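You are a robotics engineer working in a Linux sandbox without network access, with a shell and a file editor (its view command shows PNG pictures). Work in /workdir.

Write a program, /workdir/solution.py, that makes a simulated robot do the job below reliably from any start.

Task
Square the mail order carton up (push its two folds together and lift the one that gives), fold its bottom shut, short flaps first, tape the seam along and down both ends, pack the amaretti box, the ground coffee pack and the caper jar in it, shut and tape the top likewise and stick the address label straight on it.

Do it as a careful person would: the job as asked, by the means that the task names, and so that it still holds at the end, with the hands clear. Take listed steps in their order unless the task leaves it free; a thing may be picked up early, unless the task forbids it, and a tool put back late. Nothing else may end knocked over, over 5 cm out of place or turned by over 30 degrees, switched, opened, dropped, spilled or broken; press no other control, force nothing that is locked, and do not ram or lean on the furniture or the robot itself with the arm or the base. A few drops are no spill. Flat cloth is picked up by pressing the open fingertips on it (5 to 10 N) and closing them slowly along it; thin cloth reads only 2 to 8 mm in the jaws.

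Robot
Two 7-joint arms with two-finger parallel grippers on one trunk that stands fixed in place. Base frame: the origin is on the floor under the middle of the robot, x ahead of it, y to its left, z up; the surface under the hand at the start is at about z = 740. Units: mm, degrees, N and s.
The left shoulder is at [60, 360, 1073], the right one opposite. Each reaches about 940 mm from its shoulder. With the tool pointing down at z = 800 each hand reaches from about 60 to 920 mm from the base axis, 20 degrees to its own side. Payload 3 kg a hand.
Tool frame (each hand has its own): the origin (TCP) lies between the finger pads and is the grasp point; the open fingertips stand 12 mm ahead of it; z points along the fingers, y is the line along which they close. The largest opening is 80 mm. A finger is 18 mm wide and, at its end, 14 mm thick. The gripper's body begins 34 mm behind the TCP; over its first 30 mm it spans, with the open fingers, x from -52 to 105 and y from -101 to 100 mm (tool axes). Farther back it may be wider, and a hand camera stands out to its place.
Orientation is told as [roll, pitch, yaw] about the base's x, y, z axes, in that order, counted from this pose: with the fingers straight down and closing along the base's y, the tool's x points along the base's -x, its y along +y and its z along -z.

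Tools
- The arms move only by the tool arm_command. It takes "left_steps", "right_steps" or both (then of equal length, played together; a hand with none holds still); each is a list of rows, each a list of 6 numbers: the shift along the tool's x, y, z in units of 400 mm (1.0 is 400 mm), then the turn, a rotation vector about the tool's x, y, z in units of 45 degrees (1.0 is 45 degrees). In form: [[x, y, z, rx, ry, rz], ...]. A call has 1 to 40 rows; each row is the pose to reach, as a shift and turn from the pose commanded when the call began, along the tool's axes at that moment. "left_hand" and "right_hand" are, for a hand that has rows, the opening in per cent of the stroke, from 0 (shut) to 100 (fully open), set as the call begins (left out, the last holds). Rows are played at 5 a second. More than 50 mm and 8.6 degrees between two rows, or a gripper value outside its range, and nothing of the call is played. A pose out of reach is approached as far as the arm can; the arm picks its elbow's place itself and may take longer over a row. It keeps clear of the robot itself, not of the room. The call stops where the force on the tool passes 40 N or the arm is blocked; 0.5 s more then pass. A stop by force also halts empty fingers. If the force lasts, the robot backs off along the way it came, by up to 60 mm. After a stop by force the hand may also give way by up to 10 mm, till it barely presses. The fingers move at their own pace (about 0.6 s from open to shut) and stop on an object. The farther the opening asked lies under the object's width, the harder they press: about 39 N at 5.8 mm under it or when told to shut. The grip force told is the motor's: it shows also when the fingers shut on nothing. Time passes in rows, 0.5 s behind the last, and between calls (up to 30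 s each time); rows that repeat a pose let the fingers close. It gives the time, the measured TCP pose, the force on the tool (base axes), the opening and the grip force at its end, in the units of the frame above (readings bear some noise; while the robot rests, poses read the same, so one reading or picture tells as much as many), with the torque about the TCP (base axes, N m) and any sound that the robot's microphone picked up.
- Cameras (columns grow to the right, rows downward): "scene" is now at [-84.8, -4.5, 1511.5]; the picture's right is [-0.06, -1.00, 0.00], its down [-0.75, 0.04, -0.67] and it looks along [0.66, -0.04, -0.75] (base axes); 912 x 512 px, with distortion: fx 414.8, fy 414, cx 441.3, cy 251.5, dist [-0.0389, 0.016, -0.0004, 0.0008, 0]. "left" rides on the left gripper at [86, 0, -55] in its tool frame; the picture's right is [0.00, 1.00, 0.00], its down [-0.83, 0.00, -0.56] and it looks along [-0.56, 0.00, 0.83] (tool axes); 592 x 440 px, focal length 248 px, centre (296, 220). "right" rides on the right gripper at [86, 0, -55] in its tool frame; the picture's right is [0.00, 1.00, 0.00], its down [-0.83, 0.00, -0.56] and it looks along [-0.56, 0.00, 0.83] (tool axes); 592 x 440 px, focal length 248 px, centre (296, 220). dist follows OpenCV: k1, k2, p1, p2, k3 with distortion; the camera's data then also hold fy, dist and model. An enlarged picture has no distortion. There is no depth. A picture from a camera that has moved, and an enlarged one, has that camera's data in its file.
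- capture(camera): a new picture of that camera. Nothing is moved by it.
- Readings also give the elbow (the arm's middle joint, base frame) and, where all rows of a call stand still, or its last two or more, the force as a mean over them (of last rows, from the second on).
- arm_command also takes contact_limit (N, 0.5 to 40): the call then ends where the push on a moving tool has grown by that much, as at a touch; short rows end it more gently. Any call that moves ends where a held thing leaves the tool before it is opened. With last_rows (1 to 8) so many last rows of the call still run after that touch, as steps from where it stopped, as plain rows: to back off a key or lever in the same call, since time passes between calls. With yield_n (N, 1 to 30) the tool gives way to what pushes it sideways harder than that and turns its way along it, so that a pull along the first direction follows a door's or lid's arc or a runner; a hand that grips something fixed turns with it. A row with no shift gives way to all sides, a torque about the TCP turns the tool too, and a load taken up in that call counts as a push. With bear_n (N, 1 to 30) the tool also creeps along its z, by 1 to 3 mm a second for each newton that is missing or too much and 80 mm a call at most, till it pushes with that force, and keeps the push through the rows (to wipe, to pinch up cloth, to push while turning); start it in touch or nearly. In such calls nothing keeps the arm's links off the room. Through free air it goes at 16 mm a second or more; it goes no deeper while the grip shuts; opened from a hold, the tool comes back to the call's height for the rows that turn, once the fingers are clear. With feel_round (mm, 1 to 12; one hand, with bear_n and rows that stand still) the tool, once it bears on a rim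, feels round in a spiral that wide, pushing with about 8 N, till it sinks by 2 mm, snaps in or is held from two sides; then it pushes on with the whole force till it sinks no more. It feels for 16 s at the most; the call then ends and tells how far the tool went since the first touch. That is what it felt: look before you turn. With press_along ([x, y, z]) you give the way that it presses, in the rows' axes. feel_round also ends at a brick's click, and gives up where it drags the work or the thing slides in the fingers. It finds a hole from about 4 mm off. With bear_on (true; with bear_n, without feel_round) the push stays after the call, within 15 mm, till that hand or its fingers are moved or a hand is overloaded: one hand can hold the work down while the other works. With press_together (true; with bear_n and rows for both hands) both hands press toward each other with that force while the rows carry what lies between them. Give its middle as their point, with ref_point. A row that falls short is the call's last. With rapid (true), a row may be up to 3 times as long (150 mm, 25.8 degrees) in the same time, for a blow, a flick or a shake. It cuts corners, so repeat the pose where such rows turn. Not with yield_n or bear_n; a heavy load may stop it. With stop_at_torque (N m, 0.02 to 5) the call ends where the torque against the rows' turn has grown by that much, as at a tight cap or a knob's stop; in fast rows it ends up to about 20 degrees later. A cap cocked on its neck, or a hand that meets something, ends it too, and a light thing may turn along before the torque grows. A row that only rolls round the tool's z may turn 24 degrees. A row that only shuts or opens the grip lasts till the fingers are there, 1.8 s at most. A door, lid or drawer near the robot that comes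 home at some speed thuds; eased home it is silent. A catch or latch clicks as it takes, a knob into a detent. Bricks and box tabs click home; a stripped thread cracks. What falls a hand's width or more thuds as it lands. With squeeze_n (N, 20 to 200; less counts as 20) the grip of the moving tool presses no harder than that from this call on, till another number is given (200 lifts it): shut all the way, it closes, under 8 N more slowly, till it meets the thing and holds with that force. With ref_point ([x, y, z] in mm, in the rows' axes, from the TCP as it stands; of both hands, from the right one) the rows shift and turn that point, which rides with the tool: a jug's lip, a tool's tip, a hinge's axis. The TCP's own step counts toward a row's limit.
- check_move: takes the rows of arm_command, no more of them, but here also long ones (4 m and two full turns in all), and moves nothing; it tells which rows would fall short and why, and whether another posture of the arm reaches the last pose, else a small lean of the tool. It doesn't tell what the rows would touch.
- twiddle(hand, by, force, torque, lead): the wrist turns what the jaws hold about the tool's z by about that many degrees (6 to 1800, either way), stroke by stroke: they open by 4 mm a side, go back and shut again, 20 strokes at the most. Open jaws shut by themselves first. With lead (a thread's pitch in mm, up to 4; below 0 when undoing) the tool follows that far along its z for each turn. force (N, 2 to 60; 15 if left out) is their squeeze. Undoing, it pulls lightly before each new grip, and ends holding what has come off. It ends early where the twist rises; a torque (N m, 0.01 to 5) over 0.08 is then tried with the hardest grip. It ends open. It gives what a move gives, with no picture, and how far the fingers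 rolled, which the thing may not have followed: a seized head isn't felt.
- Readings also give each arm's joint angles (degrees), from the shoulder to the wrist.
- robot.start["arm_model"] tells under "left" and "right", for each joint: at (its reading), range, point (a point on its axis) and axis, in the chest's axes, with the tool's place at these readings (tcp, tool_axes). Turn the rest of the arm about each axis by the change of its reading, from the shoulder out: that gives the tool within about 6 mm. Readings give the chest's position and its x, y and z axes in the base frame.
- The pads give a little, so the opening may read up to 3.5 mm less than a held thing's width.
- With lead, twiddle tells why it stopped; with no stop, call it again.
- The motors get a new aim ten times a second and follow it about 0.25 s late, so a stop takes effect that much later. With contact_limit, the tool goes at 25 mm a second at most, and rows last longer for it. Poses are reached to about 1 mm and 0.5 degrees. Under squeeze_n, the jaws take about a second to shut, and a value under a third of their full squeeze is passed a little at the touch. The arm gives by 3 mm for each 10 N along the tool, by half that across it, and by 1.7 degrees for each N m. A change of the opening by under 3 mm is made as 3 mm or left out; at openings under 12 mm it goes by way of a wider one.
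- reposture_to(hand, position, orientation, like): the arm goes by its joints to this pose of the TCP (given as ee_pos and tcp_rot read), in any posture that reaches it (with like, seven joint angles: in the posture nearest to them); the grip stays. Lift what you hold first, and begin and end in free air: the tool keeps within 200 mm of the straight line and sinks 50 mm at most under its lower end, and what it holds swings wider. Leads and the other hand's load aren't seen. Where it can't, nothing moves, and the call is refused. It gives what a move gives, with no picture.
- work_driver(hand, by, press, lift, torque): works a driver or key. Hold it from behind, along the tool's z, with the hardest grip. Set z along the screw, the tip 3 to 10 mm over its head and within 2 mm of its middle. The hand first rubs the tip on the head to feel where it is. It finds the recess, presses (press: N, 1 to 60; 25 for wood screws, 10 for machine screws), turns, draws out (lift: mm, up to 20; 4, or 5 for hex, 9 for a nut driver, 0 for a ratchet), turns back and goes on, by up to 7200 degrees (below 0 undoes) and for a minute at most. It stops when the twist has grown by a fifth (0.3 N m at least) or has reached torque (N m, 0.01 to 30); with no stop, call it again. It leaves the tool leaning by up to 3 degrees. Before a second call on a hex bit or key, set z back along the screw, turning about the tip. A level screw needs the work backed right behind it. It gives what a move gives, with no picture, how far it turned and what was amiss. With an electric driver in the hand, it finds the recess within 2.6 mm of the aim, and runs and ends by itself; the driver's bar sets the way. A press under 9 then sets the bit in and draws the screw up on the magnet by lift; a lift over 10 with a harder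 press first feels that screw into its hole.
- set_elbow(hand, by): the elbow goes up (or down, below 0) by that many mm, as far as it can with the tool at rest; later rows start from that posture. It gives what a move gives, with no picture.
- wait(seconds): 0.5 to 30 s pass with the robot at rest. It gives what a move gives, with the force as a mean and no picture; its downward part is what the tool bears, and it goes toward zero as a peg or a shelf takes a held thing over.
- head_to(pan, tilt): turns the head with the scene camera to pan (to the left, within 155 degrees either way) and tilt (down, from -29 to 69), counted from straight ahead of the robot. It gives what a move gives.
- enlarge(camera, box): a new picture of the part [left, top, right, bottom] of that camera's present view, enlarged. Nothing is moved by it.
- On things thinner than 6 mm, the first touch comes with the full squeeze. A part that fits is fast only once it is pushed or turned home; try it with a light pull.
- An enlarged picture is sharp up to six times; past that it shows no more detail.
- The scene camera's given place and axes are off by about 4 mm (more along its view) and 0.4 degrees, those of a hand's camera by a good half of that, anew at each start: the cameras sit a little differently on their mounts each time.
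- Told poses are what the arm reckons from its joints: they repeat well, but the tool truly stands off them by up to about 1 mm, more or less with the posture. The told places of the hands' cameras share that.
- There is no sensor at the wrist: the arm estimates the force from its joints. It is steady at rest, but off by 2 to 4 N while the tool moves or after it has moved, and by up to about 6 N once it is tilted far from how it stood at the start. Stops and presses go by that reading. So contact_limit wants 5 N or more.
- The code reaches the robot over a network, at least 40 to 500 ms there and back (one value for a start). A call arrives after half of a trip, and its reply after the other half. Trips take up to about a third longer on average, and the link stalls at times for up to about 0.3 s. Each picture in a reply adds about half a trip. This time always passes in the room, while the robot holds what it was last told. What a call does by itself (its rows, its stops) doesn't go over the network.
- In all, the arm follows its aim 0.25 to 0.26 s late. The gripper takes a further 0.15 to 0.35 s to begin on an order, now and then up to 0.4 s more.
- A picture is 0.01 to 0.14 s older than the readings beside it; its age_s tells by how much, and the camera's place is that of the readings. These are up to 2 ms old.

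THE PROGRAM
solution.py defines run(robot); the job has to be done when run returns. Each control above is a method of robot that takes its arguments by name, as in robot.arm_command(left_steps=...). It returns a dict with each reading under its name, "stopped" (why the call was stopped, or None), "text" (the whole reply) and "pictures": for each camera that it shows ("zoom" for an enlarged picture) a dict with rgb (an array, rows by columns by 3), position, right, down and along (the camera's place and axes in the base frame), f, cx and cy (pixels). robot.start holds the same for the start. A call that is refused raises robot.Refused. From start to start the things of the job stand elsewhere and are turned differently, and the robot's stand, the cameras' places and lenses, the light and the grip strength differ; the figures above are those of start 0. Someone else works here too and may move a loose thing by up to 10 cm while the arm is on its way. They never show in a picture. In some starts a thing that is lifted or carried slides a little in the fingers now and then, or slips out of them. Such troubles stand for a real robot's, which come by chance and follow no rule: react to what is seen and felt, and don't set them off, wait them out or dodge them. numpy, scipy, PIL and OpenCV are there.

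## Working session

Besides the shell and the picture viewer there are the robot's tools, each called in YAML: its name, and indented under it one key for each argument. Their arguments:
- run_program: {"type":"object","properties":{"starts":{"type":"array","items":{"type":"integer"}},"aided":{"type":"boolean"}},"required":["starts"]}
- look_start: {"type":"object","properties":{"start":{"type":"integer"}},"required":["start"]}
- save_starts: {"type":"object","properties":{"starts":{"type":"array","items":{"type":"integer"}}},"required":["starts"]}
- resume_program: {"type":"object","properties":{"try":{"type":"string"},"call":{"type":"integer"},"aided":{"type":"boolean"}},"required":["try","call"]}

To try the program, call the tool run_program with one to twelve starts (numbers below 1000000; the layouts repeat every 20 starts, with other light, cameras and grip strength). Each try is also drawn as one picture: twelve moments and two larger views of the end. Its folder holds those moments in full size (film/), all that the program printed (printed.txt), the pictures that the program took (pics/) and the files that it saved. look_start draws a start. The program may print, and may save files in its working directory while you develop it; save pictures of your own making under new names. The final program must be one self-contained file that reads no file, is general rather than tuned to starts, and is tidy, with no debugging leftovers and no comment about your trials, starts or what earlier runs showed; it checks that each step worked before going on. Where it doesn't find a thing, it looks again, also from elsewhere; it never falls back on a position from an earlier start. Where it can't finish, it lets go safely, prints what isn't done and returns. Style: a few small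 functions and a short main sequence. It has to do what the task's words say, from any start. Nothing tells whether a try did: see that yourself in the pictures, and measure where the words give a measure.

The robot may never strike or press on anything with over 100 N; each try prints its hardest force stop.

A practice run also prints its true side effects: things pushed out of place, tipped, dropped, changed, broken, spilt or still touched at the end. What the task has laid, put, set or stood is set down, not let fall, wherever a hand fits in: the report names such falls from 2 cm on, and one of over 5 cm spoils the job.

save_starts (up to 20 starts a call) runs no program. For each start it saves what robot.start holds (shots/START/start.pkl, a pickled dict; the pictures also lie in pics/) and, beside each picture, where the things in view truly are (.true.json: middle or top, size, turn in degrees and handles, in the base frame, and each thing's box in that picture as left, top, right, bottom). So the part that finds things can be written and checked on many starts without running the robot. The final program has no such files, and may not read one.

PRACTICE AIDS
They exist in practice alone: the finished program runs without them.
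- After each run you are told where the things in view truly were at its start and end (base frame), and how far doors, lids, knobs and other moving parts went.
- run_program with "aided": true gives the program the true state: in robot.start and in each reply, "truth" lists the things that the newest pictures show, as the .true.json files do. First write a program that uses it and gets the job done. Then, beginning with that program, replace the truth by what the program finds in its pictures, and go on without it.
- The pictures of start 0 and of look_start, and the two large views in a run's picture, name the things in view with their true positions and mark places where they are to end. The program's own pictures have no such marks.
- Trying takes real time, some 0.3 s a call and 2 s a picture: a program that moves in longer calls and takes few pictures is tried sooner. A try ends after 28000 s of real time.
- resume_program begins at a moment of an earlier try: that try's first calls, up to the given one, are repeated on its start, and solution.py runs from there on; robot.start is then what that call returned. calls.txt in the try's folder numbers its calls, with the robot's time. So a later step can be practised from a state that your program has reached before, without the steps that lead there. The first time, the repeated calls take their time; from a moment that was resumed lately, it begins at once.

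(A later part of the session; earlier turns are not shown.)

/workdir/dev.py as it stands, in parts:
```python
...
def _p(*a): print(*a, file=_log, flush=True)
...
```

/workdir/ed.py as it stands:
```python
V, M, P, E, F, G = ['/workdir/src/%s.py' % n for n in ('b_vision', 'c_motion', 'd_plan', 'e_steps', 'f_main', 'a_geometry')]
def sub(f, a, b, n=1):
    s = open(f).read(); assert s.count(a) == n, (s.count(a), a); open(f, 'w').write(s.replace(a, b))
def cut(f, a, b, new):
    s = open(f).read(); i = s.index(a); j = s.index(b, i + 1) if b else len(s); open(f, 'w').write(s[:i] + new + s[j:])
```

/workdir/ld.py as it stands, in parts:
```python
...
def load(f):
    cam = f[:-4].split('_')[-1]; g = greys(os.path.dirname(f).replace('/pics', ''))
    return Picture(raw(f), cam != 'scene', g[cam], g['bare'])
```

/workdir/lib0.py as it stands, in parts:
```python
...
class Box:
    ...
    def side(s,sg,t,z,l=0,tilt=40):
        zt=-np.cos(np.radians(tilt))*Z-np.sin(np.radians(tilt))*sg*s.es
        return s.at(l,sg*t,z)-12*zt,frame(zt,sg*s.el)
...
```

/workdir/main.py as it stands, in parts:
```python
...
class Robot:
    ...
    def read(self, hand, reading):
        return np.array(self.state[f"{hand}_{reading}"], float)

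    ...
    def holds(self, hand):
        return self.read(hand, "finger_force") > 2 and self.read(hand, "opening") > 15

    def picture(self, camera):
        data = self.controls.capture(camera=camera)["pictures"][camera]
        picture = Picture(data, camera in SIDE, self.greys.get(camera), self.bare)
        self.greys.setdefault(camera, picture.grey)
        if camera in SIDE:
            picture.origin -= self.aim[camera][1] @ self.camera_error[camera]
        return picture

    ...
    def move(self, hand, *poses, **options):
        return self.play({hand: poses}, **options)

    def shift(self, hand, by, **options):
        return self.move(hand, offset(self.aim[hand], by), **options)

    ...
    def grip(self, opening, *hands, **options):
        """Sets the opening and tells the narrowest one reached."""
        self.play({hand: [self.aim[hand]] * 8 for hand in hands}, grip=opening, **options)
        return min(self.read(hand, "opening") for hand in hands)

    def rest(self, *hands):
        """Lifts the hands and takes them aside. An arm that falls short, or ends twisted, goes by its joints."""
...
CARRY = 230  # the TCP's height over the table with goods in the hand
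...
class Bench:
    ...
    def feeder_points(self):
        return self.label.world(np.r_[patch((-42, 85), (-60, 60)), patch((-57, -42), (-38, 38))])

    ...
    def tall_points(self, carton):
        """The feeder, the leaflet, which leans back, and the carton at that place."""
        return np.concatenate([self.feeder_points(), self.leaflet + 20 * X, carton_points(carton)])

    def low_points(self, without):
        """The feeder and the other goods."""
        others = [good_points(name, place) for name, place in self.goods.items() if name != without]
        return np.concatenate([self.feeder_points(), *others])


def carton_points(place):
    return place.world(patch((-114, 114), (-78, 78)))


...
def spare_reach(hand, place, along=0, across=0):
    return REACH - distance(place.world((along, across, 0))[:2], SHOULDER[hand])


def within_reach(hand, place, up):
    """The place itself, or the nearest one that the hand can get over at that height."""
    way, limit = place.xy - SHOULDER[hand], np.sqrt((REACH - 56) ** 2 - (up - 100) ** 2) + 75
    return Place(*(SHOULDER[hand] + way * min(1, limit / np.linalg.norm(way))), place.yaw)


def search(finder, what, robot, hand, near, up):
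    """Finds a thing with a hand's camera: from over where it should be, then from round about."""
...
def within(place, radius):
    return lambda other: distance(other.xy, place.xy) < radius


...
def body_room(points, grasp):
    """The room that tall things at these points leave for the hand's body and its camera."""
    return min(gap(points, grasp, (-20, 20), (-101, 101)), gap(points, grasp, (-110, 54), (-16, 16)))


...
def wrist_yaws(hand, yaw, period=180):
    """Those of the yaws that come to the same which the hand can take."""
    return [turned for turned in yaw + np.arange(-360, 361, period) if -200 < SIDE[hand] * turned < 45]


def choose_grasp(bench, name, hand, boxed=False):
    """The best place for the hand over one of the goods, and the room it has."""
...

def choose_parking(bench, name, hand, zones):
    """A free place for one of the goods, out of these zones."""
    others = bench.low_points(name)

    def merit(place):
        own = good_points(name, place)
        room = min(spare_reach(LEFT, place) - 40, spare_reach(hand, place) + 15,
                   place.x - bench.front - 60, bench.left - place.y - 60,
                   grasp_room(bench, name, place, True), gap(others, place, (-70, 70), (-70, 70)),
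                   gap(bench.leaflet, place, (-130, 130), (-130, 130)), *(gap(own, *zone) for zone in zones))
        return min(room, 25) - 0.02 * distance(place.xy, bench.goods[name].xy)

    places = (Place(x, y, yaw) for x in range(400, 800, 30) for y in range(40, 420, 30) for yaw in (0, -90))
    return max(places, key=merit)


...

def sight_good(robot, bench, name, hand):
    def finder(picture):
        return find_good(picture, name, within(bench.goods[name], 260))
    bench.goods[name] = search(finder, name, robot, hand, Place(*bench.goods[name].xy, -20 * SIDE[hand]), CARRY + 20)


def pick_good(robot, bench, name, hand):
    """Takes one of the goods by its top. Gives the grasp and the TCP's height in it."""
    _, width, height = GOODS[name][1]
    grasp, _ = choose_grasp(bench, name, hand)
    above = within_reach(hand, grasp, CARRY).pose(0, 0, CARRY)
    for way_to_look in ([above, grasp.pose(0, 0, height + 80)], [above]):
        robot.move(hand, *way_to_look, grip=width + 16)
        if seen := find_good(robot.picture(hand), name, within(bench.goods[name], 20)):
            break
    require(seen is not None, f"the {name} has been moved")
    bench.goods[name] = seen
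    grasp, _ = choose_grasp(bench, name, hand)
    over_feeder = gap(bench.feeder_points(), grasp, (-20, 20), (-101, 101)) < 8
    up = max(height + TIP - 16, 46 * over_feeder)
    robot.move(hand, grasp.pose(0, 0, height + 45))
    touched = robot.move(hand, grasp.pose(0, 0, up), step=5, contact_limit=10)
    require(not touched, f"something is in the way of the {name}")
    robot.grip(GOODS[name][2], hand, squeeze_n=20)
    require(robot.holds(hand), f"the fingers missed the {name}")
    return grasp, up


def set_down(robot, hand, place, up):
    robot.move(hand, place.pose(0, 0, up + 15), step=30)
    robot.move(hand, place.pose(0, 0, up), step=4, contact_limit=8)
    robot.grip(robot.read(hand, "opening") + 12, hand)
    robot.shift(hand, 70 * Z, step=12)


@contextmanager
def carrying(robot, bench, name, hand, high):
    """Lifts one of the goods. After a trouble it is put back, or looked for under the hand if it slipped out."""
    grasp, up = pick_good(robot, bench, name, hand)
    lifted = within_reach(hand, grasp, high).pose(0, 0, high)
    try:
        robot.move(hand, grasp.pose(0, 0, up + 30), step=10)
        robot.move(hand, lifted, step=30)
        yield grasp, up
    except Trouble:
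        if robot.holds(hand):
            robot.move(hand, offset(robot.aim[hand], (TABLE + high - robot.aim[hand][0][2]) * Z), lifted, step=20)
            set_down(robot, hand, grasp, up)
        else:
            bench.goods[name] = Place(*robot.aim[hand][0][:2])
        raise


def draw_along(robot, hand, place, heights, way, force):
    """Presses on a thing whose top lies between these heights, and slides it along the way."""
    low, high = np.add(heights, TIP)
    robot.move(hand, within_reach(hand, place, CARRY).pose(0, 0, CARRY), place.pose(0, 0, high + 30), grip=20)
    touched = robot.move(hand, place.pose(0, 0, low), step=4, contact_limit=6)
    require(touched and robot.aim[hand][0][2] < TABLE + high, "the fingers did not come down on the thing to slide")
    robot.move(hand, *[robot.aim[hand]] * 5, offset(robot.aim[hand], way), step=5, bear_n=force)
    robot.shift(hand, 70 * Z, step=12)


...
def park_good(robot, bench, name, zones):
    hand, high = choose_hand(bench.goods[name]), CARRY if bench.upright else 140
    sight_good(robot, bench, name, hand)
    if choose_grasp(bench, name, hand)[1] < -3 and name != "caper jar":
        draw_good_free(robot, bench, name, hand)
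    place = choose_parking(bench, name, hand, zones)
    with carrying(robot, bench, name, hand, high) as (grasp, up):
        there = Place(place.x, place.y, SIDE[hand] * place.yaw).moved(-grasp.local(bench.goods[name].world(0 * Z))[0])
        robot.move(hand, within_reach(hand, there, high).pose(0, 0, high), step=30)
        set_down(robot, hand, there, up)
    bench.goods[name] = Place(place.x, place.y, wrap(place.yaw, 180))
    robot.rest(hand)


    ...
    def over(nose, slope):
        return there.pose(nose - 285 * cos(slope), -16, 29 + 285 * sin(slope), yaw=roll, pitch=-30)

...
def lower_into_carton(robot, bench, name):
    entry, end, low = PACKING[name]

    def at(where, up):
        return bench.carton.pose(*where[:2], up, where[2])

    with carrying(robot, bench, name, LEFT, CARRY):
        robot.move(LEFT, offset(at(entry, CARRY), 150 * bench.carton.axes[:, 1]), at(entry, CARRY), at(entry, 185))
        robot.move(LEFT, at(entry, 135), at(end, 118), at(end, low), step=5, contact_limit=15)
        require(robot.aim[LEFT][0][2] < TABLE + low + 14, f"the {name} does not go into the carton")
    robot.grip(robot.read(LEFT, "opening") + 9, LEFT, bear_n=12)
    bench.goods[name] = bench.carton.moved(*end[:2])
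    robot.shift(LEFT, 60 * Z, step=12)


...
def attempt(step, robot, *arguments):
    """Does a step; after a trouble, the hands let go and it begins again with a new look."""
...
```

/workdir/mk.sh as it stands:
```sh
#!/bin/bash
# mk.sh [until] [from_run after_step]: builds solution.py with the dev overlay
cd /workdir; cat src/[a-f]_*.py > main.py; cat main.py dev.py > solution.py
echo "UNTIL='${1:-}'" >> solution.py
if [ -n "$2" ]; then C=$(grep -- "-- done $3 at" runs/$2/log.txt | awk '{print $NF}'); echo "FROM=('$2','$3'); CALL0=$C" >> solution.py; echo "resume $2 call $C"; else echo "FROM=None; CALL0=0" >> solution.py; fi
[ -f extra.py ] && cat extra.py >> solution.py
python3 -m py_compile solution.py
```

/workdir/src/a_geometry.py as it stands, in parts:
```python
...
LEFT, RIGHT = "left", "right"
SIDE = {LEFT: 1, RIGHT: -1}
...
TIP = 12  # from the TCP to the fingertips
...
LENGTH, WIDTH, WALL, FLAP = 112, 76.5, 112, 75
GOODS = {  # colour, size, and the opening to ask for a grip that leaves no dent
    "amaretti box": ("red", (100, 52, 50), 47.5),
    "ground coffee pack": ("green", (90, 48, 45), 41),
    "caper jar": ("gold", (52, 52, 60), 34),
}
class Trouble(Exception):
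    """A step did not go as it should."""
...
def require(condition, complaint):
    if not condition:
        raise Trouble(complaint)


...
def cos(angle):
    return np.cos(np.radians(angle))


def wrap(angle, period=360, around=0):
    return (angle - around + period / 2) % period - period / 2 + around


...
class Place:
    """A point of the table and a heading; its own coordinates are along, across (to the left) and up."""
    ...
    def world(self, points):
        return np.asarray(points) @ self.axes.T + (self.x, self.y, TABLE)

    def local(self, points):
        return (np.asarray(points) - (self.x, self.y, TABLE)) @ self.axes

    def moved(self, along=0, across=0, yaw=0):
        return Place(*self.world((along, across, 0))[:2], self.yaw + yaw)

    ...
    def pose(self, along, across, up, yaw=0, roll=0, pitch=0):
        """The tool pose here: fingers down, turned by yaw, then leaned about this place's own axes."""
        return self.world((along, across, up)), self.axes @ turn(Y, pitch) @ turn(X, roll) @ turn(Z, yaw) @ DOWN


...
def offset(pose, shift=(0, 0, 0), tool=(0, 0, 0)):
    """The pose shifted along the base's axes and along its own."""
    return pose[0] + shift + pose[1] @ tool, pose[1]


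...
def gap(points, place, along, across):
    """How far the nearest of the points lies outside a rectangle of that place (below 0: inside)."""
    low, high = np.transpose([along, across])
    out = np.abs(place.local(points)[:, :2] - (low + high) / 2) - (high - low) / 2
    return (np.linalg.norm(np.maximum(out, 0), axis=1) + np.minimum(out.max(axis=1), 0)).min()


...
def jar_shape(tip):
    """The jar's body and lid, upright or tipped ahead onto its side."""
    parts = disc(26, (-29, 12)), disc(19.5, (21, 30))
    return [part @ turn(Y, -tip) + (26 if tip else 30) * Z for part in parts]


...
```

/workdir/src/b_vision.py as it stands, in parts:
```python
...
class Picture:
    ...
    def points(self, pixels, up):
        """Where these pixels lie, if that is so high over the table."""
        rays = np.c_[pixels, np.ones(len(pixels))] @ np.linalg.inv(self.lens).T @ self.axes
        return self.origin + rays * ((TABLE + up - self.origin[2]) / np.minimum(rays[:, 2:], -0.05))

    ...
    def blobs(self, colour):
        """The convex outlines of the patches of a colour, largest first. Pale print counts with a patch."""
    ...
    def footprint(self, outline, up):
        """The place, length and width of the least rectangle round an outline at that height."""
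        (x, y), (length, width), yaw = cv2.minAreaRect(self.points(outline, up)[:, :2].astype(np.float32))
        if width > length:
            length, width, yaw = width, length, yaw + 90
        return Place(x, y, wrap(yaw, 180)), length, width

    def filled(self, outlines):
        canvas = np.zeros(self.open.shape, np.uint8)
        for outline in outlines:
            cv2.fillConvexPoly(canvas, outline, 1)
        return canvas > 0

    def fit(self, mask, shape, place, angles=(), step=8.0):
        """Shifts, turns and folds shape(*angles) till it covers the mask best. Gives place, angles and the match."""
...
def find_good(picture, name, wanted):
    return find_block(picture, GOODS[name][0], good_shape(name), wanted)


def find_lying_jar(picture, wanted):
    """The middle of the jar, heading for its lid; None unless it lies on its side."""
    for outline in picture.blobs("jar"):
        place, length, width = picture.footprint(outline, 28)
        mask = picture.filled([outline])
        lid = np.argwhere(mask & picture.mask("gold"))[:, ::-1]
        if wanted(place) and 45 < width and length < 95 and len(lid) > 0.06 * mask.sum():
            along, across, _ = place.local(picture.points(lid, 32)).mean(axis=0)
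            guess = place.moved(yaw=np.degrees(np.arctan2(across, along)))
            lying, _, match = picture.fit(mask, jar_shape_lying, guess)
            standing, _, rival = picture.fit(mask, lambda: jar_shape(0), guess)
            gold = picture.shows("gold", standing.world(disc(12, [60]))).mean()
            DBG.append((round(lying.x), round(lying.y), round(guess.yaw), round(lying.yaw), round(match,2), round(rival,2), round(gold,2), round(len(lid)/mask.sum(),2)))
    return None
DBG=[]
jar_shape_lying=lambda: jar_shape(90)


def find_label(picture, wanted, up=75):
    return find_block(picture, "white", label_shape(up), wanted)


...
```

```bash
cd /workdir; python3 - <<'E'
from ed import *
cut(V,'def find_lying_jar','def find_label(picture','''def find_lying_jar(picture, wanted):
    """The middle of the jar, heading for its lid; None unless it lies on its side."""
    for outline in picture.blobs("jar"):
        place, length, width = picture.footprint(outline, 28)
        mask = picture.filled([outline])
        lid = np.argwhere(mask & picture.mask("gold"))[:, ::-1]
        if wanted(place) and 45 < width and length < 95 and len(lid) > 0.06 * mask.sum():
            along, across, _ = place.local(picture.points(lid, 32)).mean(axis=0)
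            guess = place.moved(yaw=np.degrees(np.arctan2(across, along)))
            lying, _, match = picture.fit(mask, lambda: jar_shape(90), guess)
            if match > max(0.84, picture.fit(mask, lambda: jar_shape(0), guess)[2] + 0.05):
                return lying
    return None


''')
cut(E,'def sight_good','def set_down','''def sight_good(robot, bench, name, hand):
    """Looks for one of the goods. The jar is stood up again if it has fallen over."""
    def finder(picture):
        wanted = within(bench.goods[name], 260)
        lying = find_lying_jar(picture, wanted) if name == JAR else None
        place = lying or find_good(picture, name, wanted)
        return place and (place, lying is None)

    for _ in range(3):
        viewpoint = Place(*bench.goods[name].xy, -20 * SIDE[hand])
        bench.goods[name], stands = search(finder, name, robot, hand, viewpoint, CARRY + 20)
        if stands:
            return
        stand_jar_up(robot, bench, hand)
    raise Trouble(f"the {name} does not stay upright")


def aim_at_good(robot, bench, name, hand):
    """Takes a last look at one of the goods. Gives the grasp by its top, and the TCP's height in it."""
    _, width, height = GOODS[name][1]
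    grasp, _ = choose_grasp(bench, name, hand)
    above = within_reach(hand, grasp, CARRY).pose(0, 0, CARRY)
    for way_to_look in ([above, grasp.pose(0, 0, height + 80)], [above]):
        robot.move(hand, *way_to_look, grip=width + 16)
        if seen := find_good(robot.picture(hand), name, within(bench.goods[name], 20)):
            break
    require(seen is not None, f"the {name} has been moved")
    bench.goods[name] = seen
    grasp, _ = choose_grasp(bench, name, hand)
    over_feeder = gap(bench.feeder_points(), grasp, (-20, 20), (-101, 101)) < 8
    return grasp, max(height + TIP - 16, 46 * over_feeder)


def grasp_good(robot, name, hand, grasp):
    require(not robot.move(hand, grasp, step=5, contact_limit=10), f"something is in the way of the {name}")
    robot.grip(GOODS[name][2], hand, squeeze_n=20)
    require(robot.holds(hand), f"the fingers missed the {name}")


''')
cut(E,'def carrying','    lifted = within_reach','''def carrying(robot, bench, name, hand, grasp, up, high):
    """Lifts one of the goods. After a trouble it is put back, or looked for under the hand if it slipped out."""
    robot.move(hand, grasp.pose(0, 0, GOODS[name][1][2] + 45))
    grasp_good(robot, name, hand, grasp.pose(0, 0, up))
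''')
sub(E,'        yield grasp, up\n','        yield\n')
sub(E,'''    with carrying(robot, bench, name, hand, high) as (grasp, up):
        there = Place(place.x, place.y, SIDE[hand] * place.yaw).moved(-grasp.local(bench.goods[name].world(0 * Z))[0])
''','''    grasp, up = aim_at_good(robot, bench, name, hand)
    there = Place(place.x, place.y, SIDE[hand] * place.yaw).moved(-grasp.local(bench.goods[name].world(0 * Z))[0])
    with carrying(robot, bench, name, hand, grasp, up, high):
''')
sub(E,'with carrying(robot, bench, name, LEFT, CARRY):','with carrying(robot, bench, name, LEFT, *aim_at_good(robot, bench, name, LEFT), CARRY):')
sub(E,'def draw_along(','''def stand_jar_up(robot, bench, hand):
    """Carries the lying jar to a free place, takes it aslant there and tips it so far that it falls onto its base."""
    lying, free = bench.goods[JAR], choose_free_place(bench, JAR, hand)
    grasp = max((Place(*lying.moved(4).xy, yaw) for yaw in wrist_yaws(hand, lying.yaw)),
                key=lambda place: body_room(bench.tall_points(bench.carton), place))
    robot.move(hand, within_reach(hand, grasp, CARRY).pose(0, 0, CARRY), grip=72)
    with carrying(robot, bench, JAR, hand, grasp, 32, CARRY):
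        robot.move(hand, free.pose(0, 0, CARRY), step=30)
        set_down(robot, hand, free, 32)
    bench.goods[JAR] = free

    def aslant(up, lean):
        return free.pose(0, 0, up, pitch=lean * cos(grasp.yaw - lying.yaw))

    robot.move(hand, aslant(75, 28), step=20, grip=72)
    grasp_good(robot, JAR, hand, aslant(33, 28))
    robot.move(hand, aslant(60, 28), aslant(60, -37), step=10)
    robot.move(hand, aslant(43, -37), step=4, contact_limit=8)
    robot.grip(72, hand)
    robot.move(hand, offset(robot.aim[hand], 30 * Z, -60 * Z), step=12)


def draw_along(''')
sub(P,'def choose_parking(','''def choose_free_place(bench, name, hand):
    """A place in easy reach with the most room for a hand that leans ahead and back."""
    others = np.concatenate([bench.low_points(name), carton_points(bench.carton)])

    def merit(place):
        return min(gap(others, place, (-125, 125), (-160, 101)), spare_reach(hand, place) - 150,
                   place.x - bench.front - 40, bench.left - place.y - 40)

    return max((Place(x, y) for x in range(420, 640, 20) for y in range(-100, 420, 20)), key=merit)


def choose_parking(''')
sub(G,'GOODS = {','JAR = "caper jar"\nGOODS = {')
import re
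for f in (G,V,M,P,E,F):
    s=open(f).read(); s=s.replace('"caper jar"','JAR').replace('JAR = JAR','JAR = "caper jar"'); open(f,'w').write(s)
E
cat > extra.py <<'E'
_DO=DO
def _lay(robot, bench, heading, xy):
    sight_good(robot, bench, JAR, LEFT)
    g, up = aim_at_good(robot, bench, JAR, LEFT)
    with carrying(robot, bench, JAR, LEFT, g, up, 200):
        t = Place(*xy, wrap(heading, 180, -70)); s = cos(t.yaw - heading)
        robot.move(LEFT, t.pose(0, 0, 200), t.pose(0, 0, 120, pitch=55*s), step=25)
        robot.move(LEFT, t.pose(0, 0, 72, pitch=55*s), step=6)
    robot.grip(70, LEFT); robot.shift(LEFT, 100*Z); robot.rest(LEFT)
    bench.goods[JAR] = Place(*xy)
def DO(step, robot, bench):
    robot.rest(RIGHT)
    for heading, xy in ((30,(560,330)), (200,(520,280)), (100,(600,330)), (-80,(560,300))):
        _p('#### lay', heading)
        _lay(robot, bench, heading, xy)
        attempt(lambda r, b: sight_good(r, b, JAR, LEFT), robot, bench)
        _p('#### truth', robot.controls.now.get(JAR))
E
./mk.sh pack_goods 106_start128 splay_top; python3 - <<'E'
import pickle
print(pickle.load(open('/workdir/runs/106_start128/after_splay_top.pkl','rb')).items().__repr__()[-700:])
E
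```

```text
resume 106_start128 call 249
 [1028,  -28,  740],
       [1028,  -12,  740]])), ('carton', (np.float64(617.5), np.float64(-100.0), np.float64(12.9))), ('gun', (np.float64(751.069669923257), np.float64(-619.1908326511257), np.float64(10.650000000000006))), ('label', (np.float64(827.08544921875), np.float64(116.73335266113281), np.float64(-11.756893920898435))), ('goods', {'amaretti box': (700, 340, 0.0), 'ground coffee pack': (np.float64(704.5654296875), np.float64(193.55093383789062), np.float64(83.96783294677732)), 'caper jar': (np.float64(590.9727172851562), np.float64(249.35507202148438), np.float64(30.05703277587891))}), ('spot', (620, -105, 15)), ('taping', (620, -200, 16)), ('stray_gun', None), ('upright', True)])
```

resume_program:
  try: "106_start128"
  call: 249
  aided: true

```text
start 128: the program ran to its end; ended at 813 s after 179 calls; force stops 0; side effects: parcel capers broken; parcel capers was dropped, not set down; caper jar was let fall 6078 cm into its place; picture: runs/112_start128/film.png
truly, at the start (base frame, mm): mail order carton middle [656.0, -198.0, 742.0], turned -85.0 degrees; amaretti box middle [659.0, 48.0, 765.0], turned -64.0 degrees; mail order carton inside top [607.0, -203.0, 818.0], turned -85.0 degrees; ground coffee pack middle [708.0, 191.0, 762.0], turned -97.0 degrees; caper jar middle [599.0, 250.0, 770.0], turned -39.0 degrees; address label middle [829.0, 116.0, 815.0], turned -104.0 degrees; mail order carton left bottom flap middle [564.0, -172.0, 748.0], turned to 0.0 degrees (shut 90.0, open 0.0); mail order carton front bottom flap middle [563.0, -207.0, 742.0], turned to 0.0 degrees (shut 90.0, open 0.0); mail order carton back bottom flap middle [577.0, -356.0, 751.0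], turned to 0.0 degrees (shut 90.0, open 0.0); mail order carton left wall middle [653.0, -163.0, 748.0], turned to 2.0 degrees (shut 90.0, open 0.0); mail order carton back wall middle [670.0, -348.0, 751.0], turned to 178.0 degrees (shut 90.0, open 0.0); label feeder middle [855.0, 109.0, 777.0], turned -104.0 degrees; mail order carton left top flap middle [743.0, -155.0, 748.0], turned to 0.0 degrees (shut 90.0, open 0.0); mail order carton front top flap middle [750.0, -190.0, 742.0], turned to 0.0 degrees (shut 90.0, open 0.0); mail order carton back top flap middle [764.0, -339.0, 751.0], turned to 0.0 degrees (shut 90.0, open 0.0)
truly, at the end (base frame, mm): mail order carton middle [597.0, -27.0, 797.0], turned 13.0 degrees; amaretti box middle [700.0, 340.0, 765.0], turned 0.0 degrees; ground coffee pack middle [708.0, 191.0, 762.0], turned -97.0 degrees; caper jar middle [-1075.0, 11641.0, -60013.0], turned -59.0 degrees; address label middle [829.0, 116.0, 815.0], turned -104.0 degrees
truly, parts that move: mail order carton left bottom flap turns from 90 (shut) to 0 (open) degrees: 0 at the start, -0.1 to 171.8 on the way, 90 at the end; mail order carton front bottom flap turns from 90 (shut) to 0 (open) degrees: 0 at the start, -2.2 to 90.3 on the way, 90.3 at the end; mail order carton back bottom flap turns from 90 (shut) to 0 (open) degrees: 0 at the start, -12.2 to 90.2 on the way, 90.1 at the end; mail order carton left wall turns from 90 (shut) to 0 (open) degrees: 2 at the start, 2 to 104.1 on the way, 87.5 at the end; mail order carton back wall turns from 90 (shut) to 0 (open) degrees: 178 at the start, 75.9 to 178 on the way, 92.5 at the end; mail order carton left top flap turns from 90 (shut) to 0 (open) degrees: 0 at the start, -1.5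 to 0 on the way, 0 at the end; mail order carton front top flap turns from 90 (shut) to 0 (open) degrees: 0 at the start, -104.2 to 2.2 on the way, -52.3 at the end; mail order carton back top flap turns from 90 (shut) to 0 (open) degrees: 0 at the start, -102.8 to 2.8 on the way, -51.5 at the end
<lambda>: the caper jar is not to be seen
<lambda>: the caper jar is not to be seen
<lambda>: the caper jar is not to be seen
<lambda>: the caper jar is not to be seen
<lambda>: the caper jar is not to be seen
<lambda>: the caper jar is not to be seen
FAILED in pack_goods call 427 GivenUp()
clock 813.4 real 327 s
```

```bash
cd /workdir; cut -c1-170 runs/112_start128/log.txt | grep -v "shows" | sed 's/picture left.*/pic/' | head -110
```

```text
== pack_goods
[250] rest:527 t=532 r p[ 449.1 -559.4 1101.2] r[0 0 0] F[1.2 0.5 0.7] T[ -7 -18  -5] o40.1 g0 e1368 [ 29 -32 -49 134 -25  70  -6] 
[251] rest-REPOSTURE:531 t=534 r p[ 450.  -559.7 1099.9] r[0 0 0] F[0.4 0.4 1.3] T[ 6 -2  1] o40.1 g0 e1392 [  3 -23 -27 136 -11  65 -18] 
#### lay 30
[252] search:621 t=536 l p[590.4 247.9 989.7] r[  0   0 -20] F[ 0.2 -0.2  0.5] T[11  2  0] o39.8 g0 e1380  
[253] pic
   saw caper jar (597.9 249.4 -15.3) True err -1.1 -0.6 23.7 match 0.94
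[254] aim_at_good:830 t=538 l p[597.7 248.2 880.3] r[  0   0 -46] F[ 0.4 -0.1  2. ] T[16 16 -7] o67.7 g0 e1351  
[255] pic
[256] carrying:856 t=539 l p[595.8 249.7 845.3] r[  0   0 -48] F[ 1.4 -0.8  0.2] T[ 14  22 -10] o67.7 g0 e1337  
[257] grasp_good:841 t=541 l p[596.2 249.3 796.1] r[  0   0 -48] F[ 0.4 -0.1  0.7] T[19 20  6] o67.7 g0 e1313  
[258] grasp_good:842 t=544 l p[596.3 249.5 796.3] r[  0   0 -47] F[-0.5 -0.9  0.8] T[15  2  4] o43.2 g18 e1313  
[259] carrying:860 t=546 l p[595.4 249.3 825.8] r[  0   0 -47] F[ 0.6 -2.  -2.5] T[ 40  15 -16] o43.2 g18 e1328  
[260] carrying:861 t=547 l p[596.1 249.9 940. ] r[  0   0 -47] F[ 0.1 -0.1 -1.1] T[18 10 -4] o43.2 g18 e1370  
[261] _lay:1827 t=552 l p[559.4 329.3 859.3] r[   0  -55 -150] F[ 2.8 -5.2 -0.3] T[ 52   8 -45] o43.2 g18 e1261  
[262] _lay:1828 t=554 l p[559.5 328.9 811.7] r[   0  -55 -150] F[ 3.1 -4.   0.6] T[ 36  -2 -32] o43.2 g18 e1237  
[263] _lay:1829 t=556 l p[559.6 328.9 811.8] r[   0  -55 -150] F[ 3.1 -4.   2. ] T[ 44   5 -45] o70.0 g0 e1237  
[264] _lay:1829 t=558 l p[559.2 328.8 911.8] r[   0  -55 -150] F[ 3.6 -4.4 -0.7] T[ 44  44 -51] o70.0 g0 e1286  
[265] rest:527 t=564 l p[ 450.6  419.9 1099.1] r[0 0 0] F[ 0.6 -2.1  0.3] T[ 45  17 -13] o70.0 g0 e1390 [ -3 -28  -5 143  -2  66  -7] 
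[266] search:621 t=565 l p[559.2 329.6 990.1] r[  0   0 -20] F[ 0.  -0.5  0.9] T[ 5 31 -6] o70.0 g0 e1392  
[267] pic
   saw caper jar (569.4 334.6 27.7) False err 1.4 0.6 44.7 match 0.76
[268] stand_jar_up:877 t=570 l p[572.7 335.9 969.9] r[   0    0 -153] F[ 0.8 -0.3  0.7] T[ 7  3 -9] o73.1 g0 e1386  
[269] carrying:856 t=571 l p[572.5 335.5 845.2] r[   0    0 -152] F[-1.1 -1.5  0.3] T[35  0  1] o73.1 g0 e1351  
[270] grasp_good:841 t=574 l p[572.5 334.9 771.8] r[   0    0 -153] F[-0.3 -1.5  1.3] T[36  5 16] o73.1 g0 e1314  
[271] grasp_good:842 t=577 l p[572.5 334.9 771.8] r[   0    0 -153] F[-0.3 -1.4  1.2] T[37  6 16] o51.0 g18 e1314  
[272] carrying:860 t=578 l p[572.1 335.2 801.4] r[   0    0 -153] F[ 1.3 -1.  -2.8] T[ 16  21 -19] o51.0 g18 e1330  
[273] carrying:861 t=580 l p[572.3 335.2 970.1] r[   0    0 -153] F[ 1.7  1.1 -1.3] T[ -6  25 -13] o51.0 g18 e1386  
[274] stand_jar_up:879 t=585 l p[558.5 159.2 970.2] r[0 0 0] F[ 1.4 -0.7 -0.8] T[17 19 -8] o51.0 g18 e1379  
[275] set_down:847 t=587 l p[559.1 159.  787.7] r[0 0 0] F[ 2.  -1.  -0.5] T[31 24 -9] o51.0 g19 e1312  
[276] set_down:848 t=588 l p[559.1 159.2 772.2] r[0 0 0] F[ 0.3 -0.7 -0.6] T[14 -1  0] o51.0 g18 e1304  
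[277] set_down:849 t=590 l p[559.1 159.2 772.1] r[0 0 0] F[ 0.9 -0.7  1. ] T[14  7 12] o63.2 g0 e1305  
[278] set_down:850 t=592 l p[558.6 159.  841.6] r[0 0 0] F[ 1.6 -0.3  0.1] T[ 13  28 -39] o63.2 g0 e1340  
[279] stand_jar_up:886 t=594 l p[558.8 158.1 814.6] r[  0 -28   0] F[-1.6  0.8  1.1] T[  0   9 -10] o72.1 g0 e1310  
[280] grasp_good:841 t=596 l p[559.  158.7 772.7] r[  0 -28   0] F[-0.9 -1.1  1.1] T[38  5  2] o72.1 g0 e1277  
[281] grasp_good:842 t=599 l p[559.  158.6 772.8] r[  0 -28   0] F[-0.8 -1.5  0.8] T[39  0 -3] o51.0 g19 e1276  
[282] stand_jar_up:888 t=603 l p[559.2 158.6 800.1] r[ 0 37  0] F[ 2.5 -1.5 -0.2] T[ 21  19 -16] o51.0 g19 e1250  
[283] stand_jar_up:889 t=604 l p[558.7 158.8 783.7] r[ 0 37  0] F[ 2.7 -2.4  1.8] T[ 26  10 -20] o51.0 g19 e1241  
[284] stand_jar_up:890 t=607 l p[558.7 158.3 782.8] r[ 0 37  0] F[ 2.1 -1.2  0.8] T[10 14 -9] o72.1 g0 e1240  
[285] stand_jar_up:891 t=609 l p[595.2 158.7 861.4] r[ 0 37  0] F[ 4.3 -2.5 -0.9] T[ 29  48 -36] o72.1 g0 e1254  
[286] search:621 t=611 l p[559.6 159.6 989.9] r[  0   0 -20] F[ 2.3 -1.6  0. ] T[ 32  22 -25] o72.1 g0 e1382  
[287] pic
   saw caper jar (565.5 160.8 -53.8) True err -1.5 -0.2 24.2 match 0.90
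#### truth {'name': 'caper jar', 'centre': [567.0, 161.0, 770.0], 'size': [52.0, 52.0, 60.0], 'yaw': 12.0, 'tilt': 0, 'foot_top_z': [740.0, 800.0]}
#### lay 200
[288] search:621 t=612 l p[564.3 159.6 990.1] r[  0   0 -20] F[ 1.1 -1.1 -0.1] T[ 13  17 -10] o72.1 g0 e1381  
[289] pic
   saw caper jar (566.8 160.5 -7.4) True err -0.2 -0.5 -19.4 match 0.92
[290] aim_at_good:830 t=614 l p[566.1 159.2 879.5] r[  0   0 -53] F[2.1 1.1 0.8] T[-9 28  2] o68.0 g0 e1350  
[291] pic
[292] carrying:856 t=616 l p[564.2 159.2 844.7] r[  0   0 -49] F[ 0.2 -0.7  0.5] T[ 24  -9 -10] o68.0 g0 e1338  
[293] grasp_good:841 t=618 l p[564.9 159.6 796.3] r[  0   0 -49] F[ 0.2 -2.   2. ] T[33  5 -5] o68.0 g0 e1313  
[294] grasp_good:842 t=621 l p[565.  159.6 796.3] r[  0   0 -49] F[-0.4 -2.3  1.8] T[33 14  5] o43.2 g19 e1313  
[295] carrying:860 t=622 l p[564.7 160.  825.6] r[  0   0 -49] F[ 1.3 -1.1 -1.5] T[27  6  4] o43.2 g19 e1329  
[296] carrying:861 t=624 l p[564.5 159.8 939.3] r[  0   0 -49] F[-0.5 -0.4 -0.4] T[ 22 -12  -4] o43.2 g19 e1371  
[297] _lay:1827 t=628 l p[519.7 278.8 860.2] r[   0   55 -160] F[-0.7  1.  -0.6] T[ 12   3 -12] o43.2 g19 e1372  
[298] _lay:1828 t=631 l p[519.7 278.8 812. ] r[   0   55 -160] F[-3.2  0.5 -1.8] T[ 14 -11 -22] o43.2 g19 e1347  
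[299] _lay:1829 t=633 l p[519.7 278.8 812. ] r[   0   55 -160] F[-2.9  0.  -0.4] T[ 25 -20 -20] o70.0 g0 e1347  
[300] _lay:1829 t=634 l p[519.2 278.8 912. ] r[   0   55 -160] F[-2.3  0.5 -0.6] T[ 10  -7 -29] o70.0 g0 e1389  
[301] rest:527 t=641 l p[ 450.7  419.3 1100. ] r[0 0 0] F[ 0.3 -0.1  0.2] T[ 18  -6 -13] o70.0 g0 e1391 [ -8 -28  -1 142   0  66  -8] 
[302] search:621 t=643 l p[519.6 278.3 990.3] r[  0   0 -20] F[0.1 0.7 0.2] T[ -1  15 -15] o70.0 g0 e1397  
[303] pic
[304] search:621 t=644 l p[435.5 310.7 989.4] r[  0   0 -20] F[ 2.1 -1.6 -0.6] T[41 22 -9] o70.0 g0 e1395  
[305] pic
[306] search:621 t=646 l p[557.8 383.1 989.4] r[  0   0 -20] F[ 0.8 -0.5  1.2] T[ 1 -1 -9] o70.0 g0 e1392  
[307] pic
[308] search:621 t=648 l p[482.  177.2 990.2] r[  0   0 -20] F[ 0.7 -2.8  1.1] T[ 51  -6 -17] o70.0 g0 e1398  
[309] pic
[310] search:621 t=650 l p[575.7 258.  989.9] r[  0   0 -20] F[ 1.9 -0.9 -0.3] T[ 27  32 -19] o70.0 g0 e1385  
[311] pic
[312] search:621 t=653 l p[341.8 345.4 990. ] r[  0   0 -20] F[ 0.3 -0.2 -1.1] T[-5  9 -9] o70.0 g0 e1354  
[313] pic
[314] search:621 t=657 l p[677.1 157.6 990.2] r[   0    0 -100] F[ 1.2 -0.8 -0.1] T[18 21  2] o70.0 g0 e1336  
[315] pic
!! TROUBLE <run_path>.Trouble: the caper jar is not to be seen
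[316] picture scene btf=-51 bw=92 fbf=90 ftf=-52 ltf=0 lw=87 rbf=90 rtf=0 rw=87 C[ 617. -101.  797.] yaw 12.9 
[317] let_go:538 t=660 l p[677.1 157.7 990.2] r[   0    0 -100] F[ 1.3 -0.9  0. ] T[20 23  0] o79.9 g0 e1336  
[318] let_go:539 t=661 l p[ 676.8  157.5 1050.5] r[   0    0 -100] F[ 0.5 -2.1  0.3] T[ 47  18 -27] o79.9 g0 e1345  
[319] let_go:538 t=664 r p[ 450.2 -559.9 1099.9] r[0 0 0] F[-0.6  1.4 -0.3] T[  1 -13   8] o52.0 g0 e1393  
[320] let_go:539 t=666 r p[ 449.8 -560.  1160. ] r[0 0 0] F[-0.6  0.8  0.4] T[ -8 -32  -3] o52.0 g0 e1391  
[321] rest:527 t=669 l p[ 449.7  420.1 1099.6] r[0 0 0] F[ 0.8 -1.1  0.3] T[ 36   6 -10] o79.9 g0 e1390 [ -6 -28  -3 143  -1  66  -8] 
[322] rest:527 t=670 r p[ 450.4 -559.8 1100.2] r[0 0 0] F[-0.5  0.4  1.4] T[ -8 -11   4] o52.0 g0 e1393 [  2 -23 -27 136 -11  65 -18] 
[323] search:621 t=672 l p[519.  279.2 989.4] r[  0   0 -20] F[-0.1 -1.1  1.8] T[ 18  -1 -11] o79.9 g0 e1397  
[324] pic
[325] search:621 t=673 l p[435.2 310.6 989.5] r[  0   0 -20] F[ 1.3 -2.   0.8] T[42 17  3] o79.9 g0 e1396  
[326] pic
[327] search:621 t=675 l p[557.2 382.8 990.3] r[  0   0 -20] F[ 1.1 -1.9  0.4] T[ 36  21 -28] o79.9 g0 e1392  
[328] pic
[329] search:621 t=677 l p[482.4 177.2 990.4] r[  0   0 -20] F[ 0.7 -0.5  1.2] T[17 15 -6] o79.9 g0 e1398  
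[330] pic
[331] search:621 t=679 l p[575.9 258.1 990.6] r[  0   0 -20] F[0.7 0.3 1.3] T[ 20  27 -20] o79.9 g0 e1386  
[332] pic
[333] search:621 t=681 l p[341.2 344.1 989.6] r[  0   0 -20] F[ 1.9 -1.6  0.3] T[ 34  17 -10] o79.9 g0 e1352  
[334] pic
[335] search:621 t=684 l p[677.7 157.  990.7] r[   0    0 -101] F[ 0.1 -0.9  1.5] T[21 16 -2] o79.9 g0 e1335  
[336] pic
!! TROUBLE <run_path>.Trouble: the caper jar is not to be seen
[337] picture scene btf=-51 bw=92 fbf=90 ftf=-52 ltf=0 lw=87 rbf=90 rtf=0 rw=87 C[ 617. -101.  797.] yaw 12.9 
[338] let_go:538 t=686 l p[677.6 156.9 990.4] r[   0    0 -100] F[ 0.9 -0.7  1.3] T[ 7 13 -1] o79.9 g0 e1335  
[339] let_go:539 t=688 l p[ 676.6  157.1 1050.3] r[   0    0 -100] F[ 0.  -2.1 -0.3] T[ 32   0 -27] o79.9 g0 e1345  
[340] let_go:538 t=691 r p[ 450.2 -560.2 1100.4] r[0 0 0] F[-0.6  0.2  0.9] T[  0 -13  -6] o63.9 g0 e1393  
[341] let_go:539 t=692 r p[ 449.9 -559.7 1160.2] r[0 0 0] F[ 0.8  0.6 -0.8] T[5 5 1] o63.9 g0 e1391  
[342] rest:527 t=696 l p[ 450.3  420.3 1099.7] r[0 0 0] F[ 3.1 -0.4 -1.2] T[ 18  21 -12] o79.9 g0 e1390 [ -2 -28  -6 142  -3  66  -6] 
[343] rest:527 t=697 r p[ 449.8 -560.6 1100.6] r[0 0 0] F[ 0.3 -0.2  0.4] T[4 7 1] o63.9 g0 e1393 [  1 -23 -26 136 -11  65 -18] 
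[344] search:621 t=699 l p[520.1 280.  990.3] r[  0   0 -20] F[-0.1 -2.6  0.1] T[ 47   1 -17] o79.9 g0 e1397  
[345] pic
[346] search:621 t=701 l p[435.8 310.4 990.4] r[  0   0 -20] F[ 0.8 -1.   0.8] T[ 30  13 -17] o79.9 g0 e1396  
[347] pic
[348] search:621 t=704 l p[557.6 382.3 990.3] r[  0   0 -20] F[ 2.5 -0.6  0.1] T[  5  23 -20] o79.9 g0 e1392  
[349] pic
```

```bash
cd /workdir; python3 - <<'E'
from ed import *
cut(E,'def stand_jar_up','def draw_along','''def stand_jar_up(robot, bench, hand):
    """Carries the lying jar to a free place, takes it aslant there and tips it so far that it settles on its base."""
    def held(up, lean=0):
        return free.pose(0, 0, up, pitch=lean * cos(grasp.yaw - lying.yaw))

    lying, free = bench.goods[JAR], choose_free_place(bench, JAR, hand)
    grasp = max((Place(*lying.moved(4).xy, yaw) for yaw in wrist_yaws(hand, lying.yaw)),
                key=lambda place: body_room(bench.tall_points(bench.carton), place))
    robot.move(hand, within_reach(hand, grasp, CARRY).pose(0, 0, CARRY), grip=72)
    with carrying(robot, bench, JAR, hand, grasp, 32, CARRY):
        robot.move(hand, held(CARRY), held(47), step=30)
        robot.move(hand, held(32), step=4, contact_limit=8)
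    bench.goods[JAR] = free
    robot.grip(60, hand)
    grasp_good(robot, JAR, hand, held(33, 28))
    robot.move(hand, held(60, 28), held(60, -37), step=10)
    robot.move(hand, held(43, -37), step=4, contact_limit=8)
    robot.grip(72, hand)
    robot.move(hand, offset(robot.aim[hand], 30 * Z, -60 * Z), step=12)


''')
E
python3 - <<'E'
s=open('/workdir/extra.py').read()
s=s.replace("pitch=55*s), step=25","pitch=53*s), step=25").replace("robot.move(LEFT, t.pose(0, 0, 72, pitch=55*s), step=6)","robot.move(LEFT, t.pose(0, 0, 75, pitch=53*s), step=10); robot.move(LEFT, t.pose(0, 0, 55, pitch=53*s), step=4, contact_limit=7)")
s=s.replace("robot.grip(70, LEFT); robot.shift(LEFT, 100*Z)","robot.grip(58, LEFT); robot.grip(70, LEFT); robot.shift(LEFT, 100*Z)")
s=s.replace("((30,(560,330)), (200,(520,280)), (100,(600,330)), (-80,(560,300)))","((-20,(560,300)), (180,(560,300)), (100,(580,300)), (-80,(560,330)))")
open('/workdir/extra.py','w').write(s)
E
./mk.sh pack_goods 106_start128 splay_top
```

```text
resume 106_start128 call 249
```

resume_program:
  try: "106_start128"
  call: 249
  aided: true

```text
start 128: the program ran to its end; ended at 826 s after 156 calls; force stops 0; side effects: none; picture: runs/113_start128/film.png
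truly, at the start (base frame, mm): mail order carton middle [656.0, -198.0, 742.0], turned -85.0 degrees; amaretti box middle [659.0, 48.0, 765.0], turned -64.0 degrees; mail order carton inside top [607.0, -203.0, 818.0], turned -85.0 degrees; ground coffee pack middle [708.0, 191.0, 762.0], turned -97.0 degrees; caper jar middle [599.0, 250.0, 770.0], turned -39.0 degrees; address label middle [829.0, 116.0, 815.0], turned -104.0 degrees; mail order carton left bottom flap middle [564.0, -172.0, 748.0], turned to 0.0 degrees (shut 90.0, open 0.0); mail order carton front bottom flap middle [563.0, -207.0, 742.0], turned to 0.0 degrees (shut 90.0, open 0.0); mail order carton back bottom flap middle [577.0, -356.0, 751.0], turned to 0.0 degrees (shut 90.0, open 0.0); mail order carton left wall middle [653.0, -163.0, 748.0], turned to 2.0 degrees (shut 90.0, open 0.0); mail order carton back wall middle [670.0, -348.0, 751.0], turned to 178.0 degrees (shut 90.0, open 0.0); label feeder middle [855.0, 109.0, 777.0], turned -104.0 degrees; mail order carton left top flap middle [743.0, -155.0, 748.0], turned to 0.0 degrees (shut 90.0, open 0.0); mail order carton front top flap middle [750.0, -190.0, 742.0], turned to 0.0 degrees (shut 90.0, open 0.0); mail order carton back top flap middle [764.0, -339.0, 751.0], turned to 0.0 degrees (shut 90.0, open 0.0)
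truly, at the end (base frame, mm): mail order carton middle [597.0, -27.0, 797.0], turned 13.0 degrees; amaretti box middle [699.0, 340.0, 765.0], turned 0.0 degrees; ground coffee pack middle [708.0, 191.0, 762.0], turned -97.0 degrees; caper jar middle [543.0, 160.0, 770.0], turned 150.0 degrees; address label middle [829.0, 116.0, 815.0], turned -104.0 degrees; mail order carton front top flap middle [590.0, 3.0, 876.0], turned to -52.3 degrees (shut 90.0, open 0.0); mail order carton right top flap middle [725.0, -76.0, 887.0], turned to 0.8 degrees (shut 90.0, open 0.0); mail order carton left top flap middle [508.0, -126.0, 887.0], turned to 0.0 degrees (shut 90.0, open 0.0); mail order carton front bottom flap middle [605.0, -64.0, 742.0], turned to 90.3 degrees (shut 90.0, open 0.0); mail order carton right wall middle [726.0, -76.0, 797.0], turned to 87.5 degrees (shut 90.0, open 0.0); mail order carton left wall middle [508.0, -126.0, 797.0], turned to 87.5 degrees (shut 90.0, open 0.0); mail order carton left bottom flap middle [545.0, -116.0, 746.0], turned to 90.0 degrees (shut 90.0, open 0.0); mail order carton right bottom flap middle [689.0, -86.0, 746.0], turned to 90.0 degrees (shut 90.0, open 0.0); label feeder middle [855.0, 109.0, 777.0], turned -104.0 degrees; mail order carton back top flap middle [644.0, -204.0, 877.0], turned to -51.5 degrees (shut 90.0, open 0.0); mail order carton back bottom flap middle [628.0, -138.0, 742.0], turned to 90.1 degrees (shut 90.0, open 0.0)
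truly, parts that move: mail order carton left bottom flap turns from 90 (shut) to 0 (open) degrees: 0 at the start, 0 to 90 on the way, 90 at the end; mail order carton front bottom flap turns from 90 (shut) to 0 (open) degrees: 0 at the start, 0 to 90.3 on the way, 90.3 at the end; mail order carton back bottom flap turns from 90 (shut) to 0 (open) degrees: 0 at the start, 0 to 90.1 on the way, 90.1 at the end; mail order carton left wall turns from 90 (shut) to 0 (open) degrees: 2 at the start, 2 to 87.5 on the way, 87.5 at the end; mail order carton back wall turns from 90 (shut) to 0 (open) degrees: 178 at the start, 92.5 to 178 on the way, 92.5 at the end; mail order carton left top flap turns from 90 (shut) to 0 (open) degrees: 0 at the start, 0 to 0 on the way, 0 at the end; mail order carton front top flap turns from 90 (shut) to 0 (open) degrees: 0 at the start, -52.3 to 0 on the way, -52.3 at the end; mail order carton back top flap turns from 90 (shut) to 0 (open) degrees: 0 at the start, -51.5 to 0 on the way, -51.5 at the end
reached pack_goods call 405
clock 825.5 real 365 s
```

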